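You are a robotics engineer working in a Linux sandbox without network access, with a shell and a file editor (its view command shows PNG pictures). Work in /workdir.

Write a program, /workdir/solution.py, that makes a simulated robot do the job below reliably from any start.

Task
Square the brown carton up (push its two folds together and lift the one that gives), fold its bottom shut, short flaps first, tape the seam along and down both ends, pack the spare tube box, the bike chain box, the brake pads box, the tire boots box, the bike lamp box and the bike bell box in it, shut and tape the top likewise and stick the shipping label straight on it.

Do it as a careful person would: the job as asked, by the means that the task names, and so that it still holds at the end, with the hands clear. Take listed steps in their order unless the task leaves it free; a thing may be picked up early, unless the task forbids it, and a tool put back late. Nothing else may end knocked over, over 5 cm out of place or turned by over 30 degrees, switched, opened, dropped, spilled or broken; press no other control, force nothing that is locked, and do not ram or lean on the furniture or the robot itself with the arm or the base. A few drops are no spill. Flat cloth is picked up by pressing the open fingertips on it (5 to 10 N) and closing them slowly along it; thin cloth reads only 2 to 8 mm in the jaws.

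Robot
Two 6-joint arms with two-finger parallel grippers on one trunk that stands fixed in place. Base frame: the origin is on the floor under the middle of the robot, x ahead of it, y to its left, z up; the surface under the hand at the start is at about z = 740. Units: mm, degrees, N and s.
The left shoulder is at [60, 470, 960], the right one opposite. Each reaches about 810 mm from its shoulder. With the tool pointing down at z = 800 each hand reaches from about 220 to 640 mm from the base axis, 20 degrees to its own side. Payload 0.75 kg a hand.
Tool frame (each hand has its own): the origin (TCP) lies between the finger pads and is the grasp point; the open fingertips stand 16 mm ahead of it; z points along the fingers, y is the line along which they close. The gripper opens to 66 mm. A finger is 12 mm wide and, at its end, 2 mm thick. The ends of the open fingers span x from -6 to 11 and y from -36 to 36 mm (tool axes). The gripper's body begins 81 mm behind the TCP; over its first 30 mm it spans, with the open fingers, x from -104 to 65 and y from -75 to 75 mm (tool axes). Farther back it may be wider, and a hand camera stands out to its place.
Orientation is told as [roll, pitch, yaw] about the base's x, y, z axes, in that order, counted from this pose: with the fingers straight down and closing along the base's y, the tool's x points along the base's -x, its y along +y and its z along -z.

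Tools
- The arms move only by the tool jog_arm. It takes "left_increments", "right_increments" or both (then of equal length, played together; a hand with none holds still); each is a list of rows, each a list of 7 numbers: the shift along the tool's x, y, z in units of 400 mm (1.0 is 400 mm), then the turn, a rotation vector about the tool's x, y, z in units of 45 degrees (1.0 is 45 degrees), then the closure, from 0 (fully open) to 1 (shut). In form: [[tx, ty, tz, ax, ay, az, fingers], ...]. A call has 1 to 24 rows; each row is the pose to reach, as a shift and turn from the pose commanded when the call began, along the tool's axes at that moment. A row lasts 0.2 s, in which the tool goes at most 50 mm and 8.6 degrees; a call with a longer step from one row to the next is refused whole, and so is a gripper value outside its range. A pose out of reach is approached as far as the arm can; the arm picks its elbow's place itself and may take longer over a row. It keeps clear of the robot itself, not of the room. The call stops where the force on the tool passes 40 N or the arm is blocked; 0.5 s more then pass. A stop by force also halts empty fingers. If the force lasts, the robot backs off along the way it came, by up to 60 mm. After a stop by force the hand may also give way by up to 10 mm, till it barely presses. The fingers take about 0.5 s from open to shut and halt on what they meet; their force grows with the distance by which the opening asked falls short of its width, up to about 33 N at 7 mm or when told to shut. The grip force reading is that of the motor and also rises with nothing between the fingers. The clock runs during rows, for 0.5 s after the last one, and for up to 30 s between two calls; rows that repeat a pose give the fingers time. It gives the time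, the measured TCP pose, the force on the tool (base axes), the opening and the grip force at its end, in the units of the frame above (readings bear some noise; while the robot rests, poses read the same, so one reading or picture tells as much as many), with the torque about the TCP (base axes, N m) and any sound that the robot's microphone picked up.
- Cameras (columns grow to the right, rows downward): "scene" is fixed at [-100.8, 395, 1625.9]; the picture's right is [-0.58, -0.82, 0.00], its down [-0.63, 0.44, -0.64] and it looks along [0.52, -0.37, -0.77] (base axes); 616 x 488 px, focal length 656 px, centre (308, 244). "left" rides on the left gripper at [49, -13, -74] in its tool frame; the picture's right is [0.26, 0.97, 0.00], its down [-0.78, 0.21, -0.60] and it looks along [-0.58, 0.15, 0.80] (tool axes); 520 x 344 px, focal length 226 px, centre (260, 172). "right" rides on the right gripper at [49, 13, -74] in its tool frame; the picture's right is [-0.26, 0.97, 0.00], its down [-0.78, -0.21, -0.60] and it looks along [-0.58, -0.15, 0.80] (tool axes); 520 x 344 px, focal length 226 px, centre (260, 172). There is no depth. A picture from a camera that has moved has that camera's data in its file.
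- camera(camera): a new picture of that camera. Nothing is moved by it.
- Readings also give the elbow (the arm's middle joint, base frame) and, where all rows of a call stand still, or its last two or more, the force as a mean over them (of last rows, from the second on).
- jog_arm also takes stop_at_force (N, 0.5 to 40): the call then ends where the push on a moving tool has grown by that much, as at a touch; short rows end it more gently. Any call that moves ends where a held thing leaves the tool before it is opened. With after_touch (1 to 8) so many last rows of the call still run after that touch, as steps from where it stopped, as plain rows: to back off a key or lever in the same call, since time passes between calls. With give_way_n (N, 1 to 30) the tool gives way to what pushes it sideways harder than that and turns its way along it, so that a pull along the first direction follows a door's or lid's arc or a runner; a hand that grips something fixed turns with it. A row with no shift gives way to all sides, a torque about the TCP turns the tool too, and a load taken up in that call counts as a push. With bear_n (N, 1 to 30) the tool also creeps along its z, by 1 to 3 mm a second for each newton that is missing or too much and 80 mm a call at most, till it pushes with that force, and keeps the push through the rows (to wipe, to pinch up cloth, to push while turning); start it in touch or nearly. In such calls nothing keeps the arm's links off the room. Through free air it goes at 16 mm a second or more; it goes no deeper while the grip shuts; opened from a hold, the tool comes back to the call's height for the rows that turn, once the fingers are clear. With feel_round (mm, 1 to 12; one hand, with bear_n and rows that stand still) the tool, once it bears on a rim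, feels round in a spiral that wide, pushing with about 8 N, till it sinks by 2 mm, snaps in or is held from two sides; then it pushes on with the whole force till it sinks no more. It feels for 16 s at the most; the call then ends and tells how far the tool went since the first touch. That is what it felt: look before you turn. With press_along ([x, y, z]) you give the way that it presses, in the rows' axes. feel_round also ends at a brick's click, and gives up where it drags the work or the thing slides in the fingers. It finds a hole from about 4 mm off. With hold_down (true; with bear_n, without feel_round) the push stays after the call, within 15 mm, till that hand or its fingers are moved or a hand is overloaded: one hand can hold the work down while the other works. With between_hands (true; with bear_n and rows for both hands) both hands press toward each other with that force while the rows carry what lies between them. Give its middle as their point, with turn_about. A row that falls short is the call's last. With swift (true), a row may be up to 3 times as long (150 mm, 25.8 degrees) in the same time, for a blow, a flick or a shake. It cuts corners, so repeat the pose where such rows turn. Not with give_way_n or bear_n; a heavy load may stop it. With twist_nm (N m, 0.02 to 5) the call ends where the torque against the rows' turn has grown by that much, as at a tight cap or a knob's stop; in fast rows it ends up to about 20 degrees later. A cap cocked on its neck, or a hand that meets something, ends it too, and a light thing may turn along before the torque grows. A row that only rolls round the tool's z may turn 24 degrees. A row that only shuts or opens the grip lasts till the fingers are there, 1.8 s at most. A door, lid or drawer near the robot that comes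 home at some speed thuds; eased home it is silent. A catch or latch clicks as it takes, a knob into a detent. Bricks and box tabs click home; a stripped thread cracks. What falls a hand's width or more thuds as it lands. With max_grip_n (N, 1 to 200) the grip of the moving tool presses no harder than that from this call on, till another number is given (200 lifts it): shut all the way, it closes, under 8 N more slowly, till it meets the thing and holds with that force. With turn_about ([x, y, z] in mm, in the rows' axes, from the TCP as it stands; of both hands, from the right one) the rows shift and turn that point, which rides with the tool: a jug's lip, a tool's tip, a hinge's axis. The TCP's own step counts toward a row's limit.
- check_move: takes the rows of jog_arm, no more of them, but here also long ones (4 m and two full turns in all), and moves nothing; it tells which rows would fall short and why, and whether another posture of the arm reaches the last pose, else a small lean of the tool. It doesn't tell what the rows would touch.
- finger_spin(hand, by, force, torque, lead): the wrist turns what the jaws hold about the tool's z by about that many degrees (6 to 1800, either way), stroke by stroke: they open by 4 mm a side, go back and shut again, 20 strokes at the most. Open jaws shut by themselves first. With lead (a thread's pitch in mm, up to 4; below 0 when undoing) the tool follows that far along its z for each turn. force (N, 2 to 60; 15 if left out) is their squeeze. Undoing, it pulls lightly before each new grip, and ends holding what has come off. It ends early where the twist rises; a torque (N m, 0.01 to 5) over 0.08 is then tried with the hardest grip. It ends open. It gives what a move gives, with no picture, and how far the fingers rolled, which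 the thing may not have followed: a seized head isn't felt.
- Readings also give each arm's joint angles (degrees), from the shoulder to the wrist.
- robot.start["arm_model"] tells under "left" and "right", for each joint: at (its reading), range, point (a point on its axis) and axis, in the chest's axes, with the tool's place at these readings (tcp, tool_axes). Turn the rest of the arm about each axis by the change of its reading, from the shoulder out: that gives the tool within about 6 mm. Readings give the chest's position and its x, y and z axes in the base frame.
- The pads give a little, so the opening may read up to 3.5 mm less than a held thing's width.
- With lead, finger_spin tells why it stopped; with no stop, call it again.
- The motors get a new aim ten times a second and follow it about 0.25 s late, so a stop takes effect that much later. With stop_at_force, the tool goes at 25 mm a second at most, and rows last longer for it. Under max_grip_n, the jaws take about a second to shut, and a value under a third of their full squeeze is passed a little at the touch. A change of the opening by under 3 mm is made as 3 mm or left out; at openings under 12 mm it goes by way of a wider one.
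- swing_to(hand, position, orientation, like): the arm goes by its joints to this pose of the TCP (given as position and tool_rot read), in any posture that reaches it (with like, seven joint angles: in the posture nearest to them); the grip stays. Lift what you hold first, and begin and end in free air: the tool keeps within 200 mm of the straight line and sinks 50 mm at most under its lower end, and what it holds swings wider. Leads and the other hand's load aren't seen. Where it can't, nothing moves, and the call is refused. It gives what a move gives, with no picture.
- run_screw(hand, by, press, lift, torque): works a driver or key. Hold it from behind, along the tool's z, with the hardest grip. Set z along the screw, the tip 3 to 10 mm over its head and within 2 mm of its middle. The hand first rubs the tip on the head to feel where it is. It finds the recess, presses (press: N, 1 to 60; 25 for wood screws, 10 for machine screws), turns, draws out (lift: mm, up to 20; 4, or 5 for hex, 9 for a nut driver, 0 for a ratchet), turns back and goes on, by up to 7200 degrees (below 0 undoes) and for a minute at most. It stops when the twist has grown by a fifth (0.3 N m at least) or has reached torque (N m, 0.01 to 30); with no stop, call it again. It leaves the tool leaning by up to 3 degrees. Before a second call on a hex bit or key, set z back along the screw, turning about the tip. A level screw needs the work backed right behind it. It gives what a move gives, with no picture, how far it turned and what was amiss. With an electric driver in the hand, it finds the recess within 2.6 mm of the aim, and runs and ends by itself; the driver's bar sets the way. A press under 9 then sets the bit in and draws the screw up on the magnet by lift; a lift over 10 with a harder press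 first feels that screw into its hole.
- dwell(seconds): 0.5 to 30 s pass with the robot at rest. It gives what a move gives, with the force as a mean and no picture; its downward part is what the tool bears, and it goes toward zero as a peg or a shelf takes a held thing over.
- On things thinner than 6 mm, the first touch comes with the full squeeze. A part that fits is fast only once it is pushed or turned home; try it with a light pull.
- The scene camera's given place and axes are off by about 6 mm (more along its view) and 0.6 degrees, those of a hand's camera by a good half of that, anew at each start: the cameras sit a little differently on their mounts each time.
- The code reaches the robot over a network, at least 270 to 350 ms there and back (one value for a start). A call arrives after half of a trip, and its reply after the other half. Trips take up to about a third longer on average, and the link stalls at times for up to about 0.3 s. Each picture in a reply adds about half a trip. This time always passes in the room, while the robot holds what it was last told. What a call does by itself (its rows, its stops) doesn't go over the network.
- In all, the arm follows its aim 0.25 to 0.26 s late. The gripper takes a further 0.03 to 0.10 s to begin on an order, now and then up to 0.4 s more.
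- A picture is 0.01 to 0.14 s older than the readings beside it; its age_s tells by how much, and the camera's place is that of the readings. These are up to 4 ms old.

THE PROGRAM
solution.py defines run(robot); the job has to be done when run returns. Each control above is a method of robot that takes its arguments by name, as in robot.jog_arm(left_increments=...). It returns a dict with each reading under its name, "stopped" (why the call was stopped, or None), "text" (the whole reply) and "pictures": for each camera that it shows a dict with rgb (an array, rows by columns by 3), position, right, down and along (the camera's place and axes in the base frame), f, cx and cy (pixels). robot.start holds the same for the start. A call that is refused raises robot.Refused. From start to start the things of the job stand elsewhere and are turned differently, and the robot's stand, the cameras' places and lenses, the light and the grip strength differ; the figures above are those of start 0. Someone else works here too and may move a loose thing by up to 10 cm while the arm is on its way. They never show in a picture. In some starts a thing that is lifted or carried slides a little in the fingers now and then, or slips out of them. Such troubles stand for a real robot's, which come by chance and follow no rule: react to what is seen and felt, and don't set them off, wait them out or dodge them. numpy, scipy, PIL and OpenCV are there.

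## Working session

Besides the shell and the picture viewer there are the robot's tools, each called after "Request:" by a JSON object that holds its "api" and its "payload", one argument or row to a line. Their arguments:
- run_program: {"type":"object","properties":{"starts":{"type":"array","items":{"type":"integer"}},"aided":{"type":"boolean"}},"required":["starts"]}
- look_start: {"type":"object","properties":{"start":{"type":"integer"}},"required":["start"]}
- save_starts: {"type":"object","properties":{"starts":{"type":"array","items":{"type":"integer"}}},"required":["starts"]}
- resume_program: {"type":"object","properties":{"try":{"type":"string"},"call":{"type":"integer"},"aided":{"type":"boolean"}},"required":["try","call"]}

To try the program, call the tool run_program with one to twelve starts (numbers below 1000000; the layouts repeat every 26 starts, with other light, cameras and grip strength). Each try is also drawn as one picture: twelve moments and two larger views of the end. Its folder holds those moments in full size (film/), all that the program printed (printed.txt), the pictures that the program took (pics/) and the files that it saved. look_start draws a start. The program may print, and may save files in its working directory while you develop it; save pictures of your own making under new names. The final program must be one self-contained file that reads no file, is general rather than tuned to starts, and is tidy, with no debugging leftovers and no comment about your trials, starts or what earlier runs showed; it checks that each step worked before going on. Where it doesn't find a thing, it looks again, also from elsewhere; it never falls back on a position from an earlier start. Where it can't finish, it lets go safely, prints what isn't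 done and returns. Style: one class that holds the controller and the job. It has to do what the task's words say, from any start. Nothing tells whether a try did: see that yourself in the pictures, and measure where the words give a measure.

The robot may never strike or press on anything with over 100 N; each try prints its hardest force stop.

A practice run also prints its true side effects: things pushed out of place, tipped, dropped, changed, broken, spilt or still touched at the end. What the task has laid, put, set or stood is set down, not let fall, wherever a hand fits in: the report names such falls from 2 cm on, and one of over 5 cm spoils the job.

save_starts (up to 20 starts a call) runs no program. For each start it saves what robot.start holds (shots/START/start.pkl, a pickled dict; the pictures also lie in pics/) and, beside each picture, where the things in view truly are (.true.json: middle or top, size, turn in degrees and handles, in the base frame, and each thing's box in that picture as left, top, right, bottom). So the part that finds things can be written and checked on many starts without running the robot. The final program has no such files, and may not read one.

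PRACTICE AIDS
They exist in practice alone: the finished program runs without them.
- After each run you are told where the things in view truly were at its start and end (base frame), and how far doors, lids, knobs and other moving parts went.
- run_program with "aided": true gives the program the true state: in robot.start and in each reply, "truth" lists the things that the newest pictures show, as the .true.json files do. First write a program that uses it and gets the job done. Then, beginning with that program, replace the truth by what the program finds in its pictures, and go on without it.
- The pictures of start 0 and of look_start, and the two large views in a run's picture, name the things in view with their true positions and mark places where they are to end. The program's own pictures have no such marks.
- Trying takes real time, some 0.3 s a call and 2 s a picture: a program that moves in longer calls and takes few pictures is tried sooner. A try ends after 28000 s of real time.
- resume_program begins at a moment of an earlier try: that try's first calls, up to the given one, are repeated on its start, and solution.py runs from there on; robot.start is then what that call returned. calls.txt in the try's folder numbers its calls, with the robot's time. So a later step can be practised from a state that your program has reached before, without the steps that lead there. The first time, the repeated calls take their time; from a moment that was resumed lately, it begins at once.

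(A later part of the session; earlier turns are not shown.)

View /workdir/v/a.png

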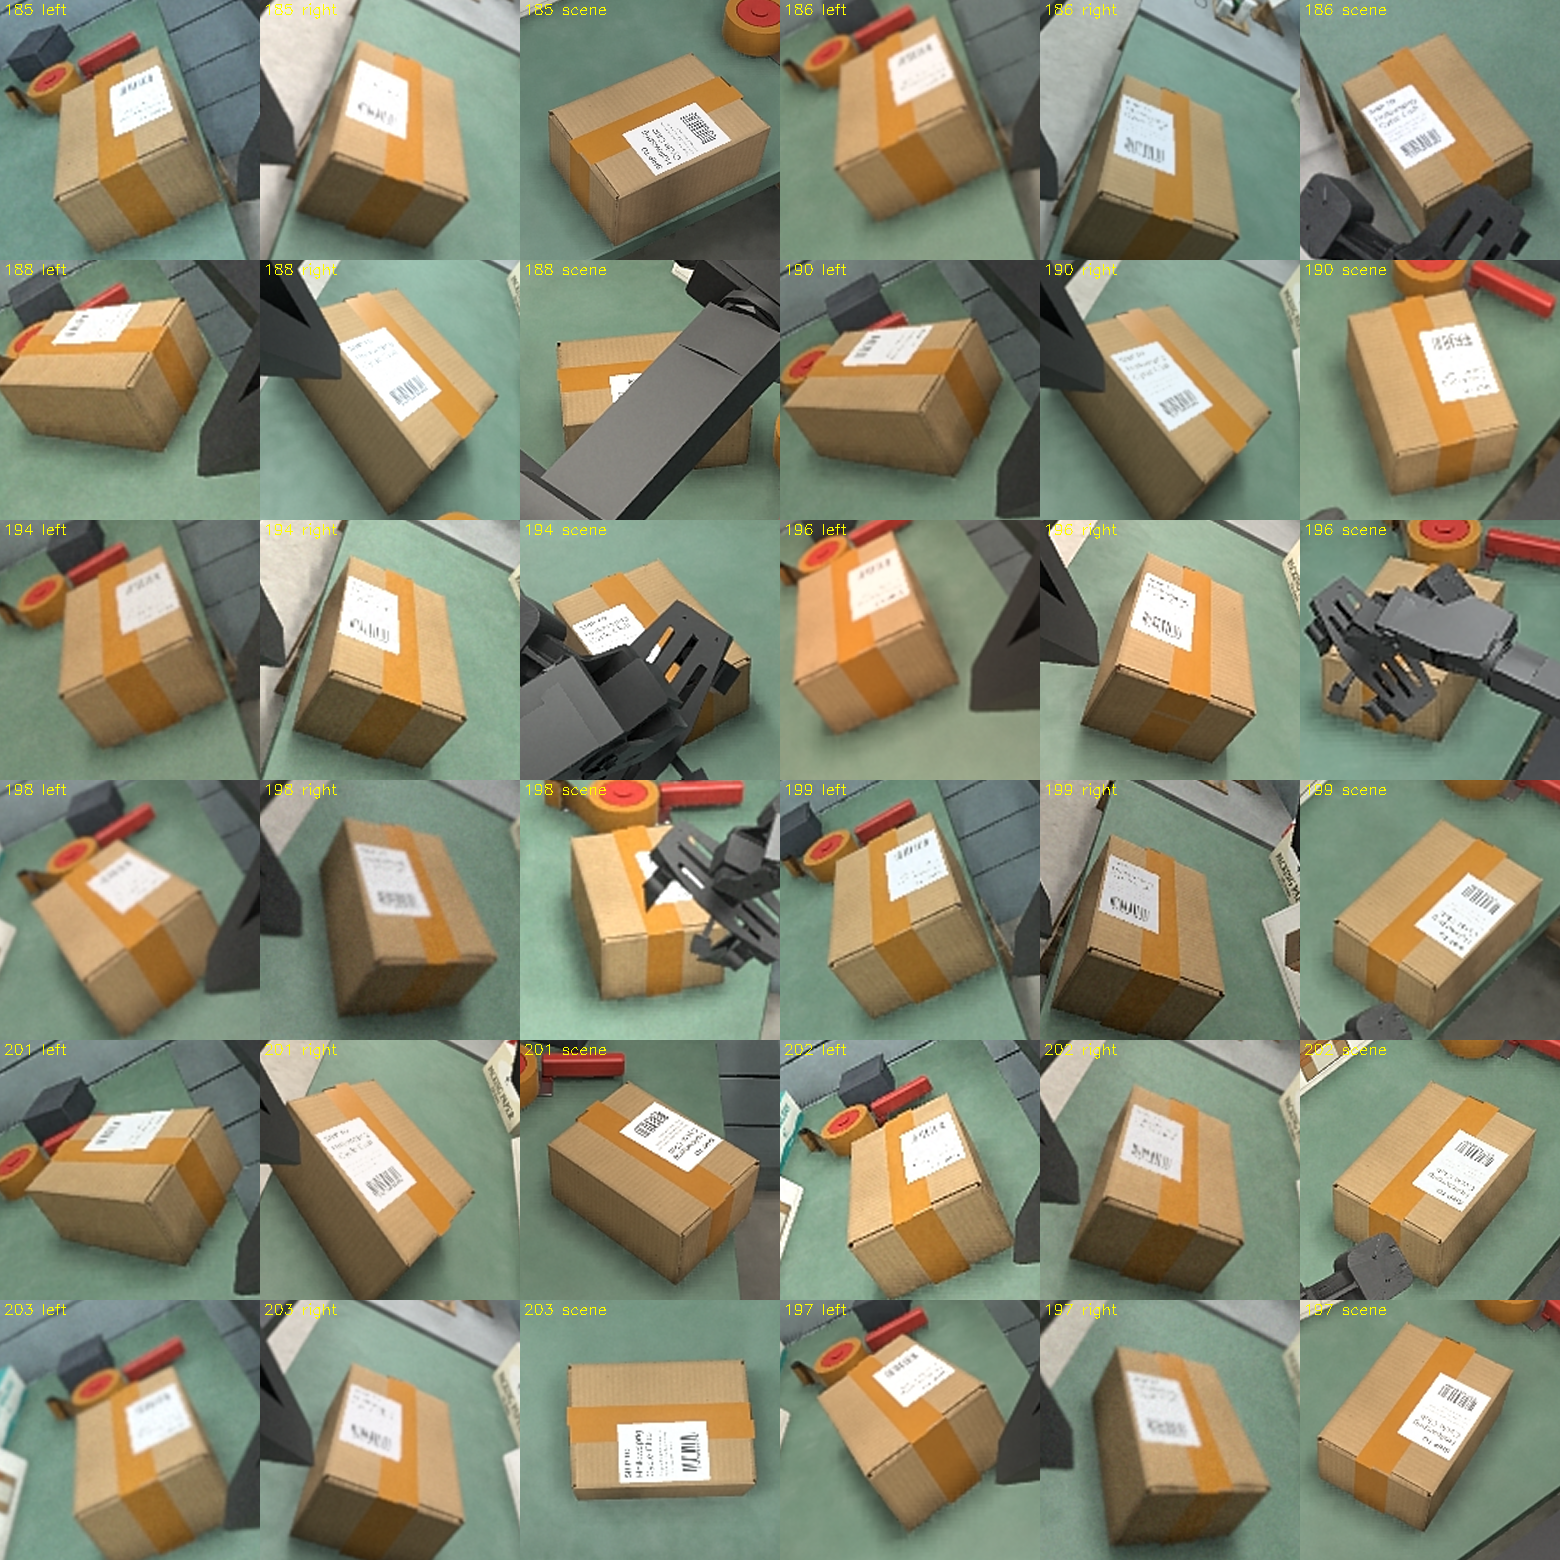

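View /workdir/v/b.png

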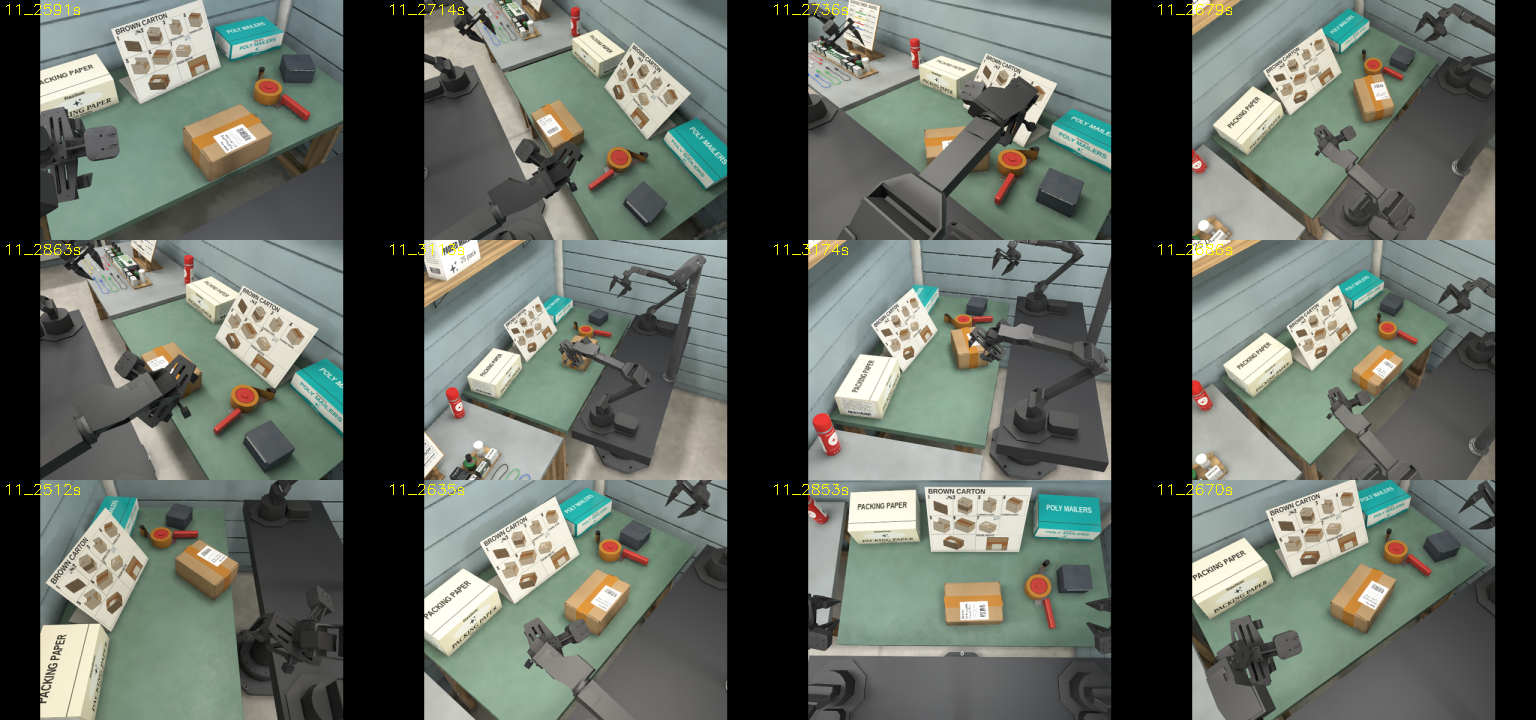

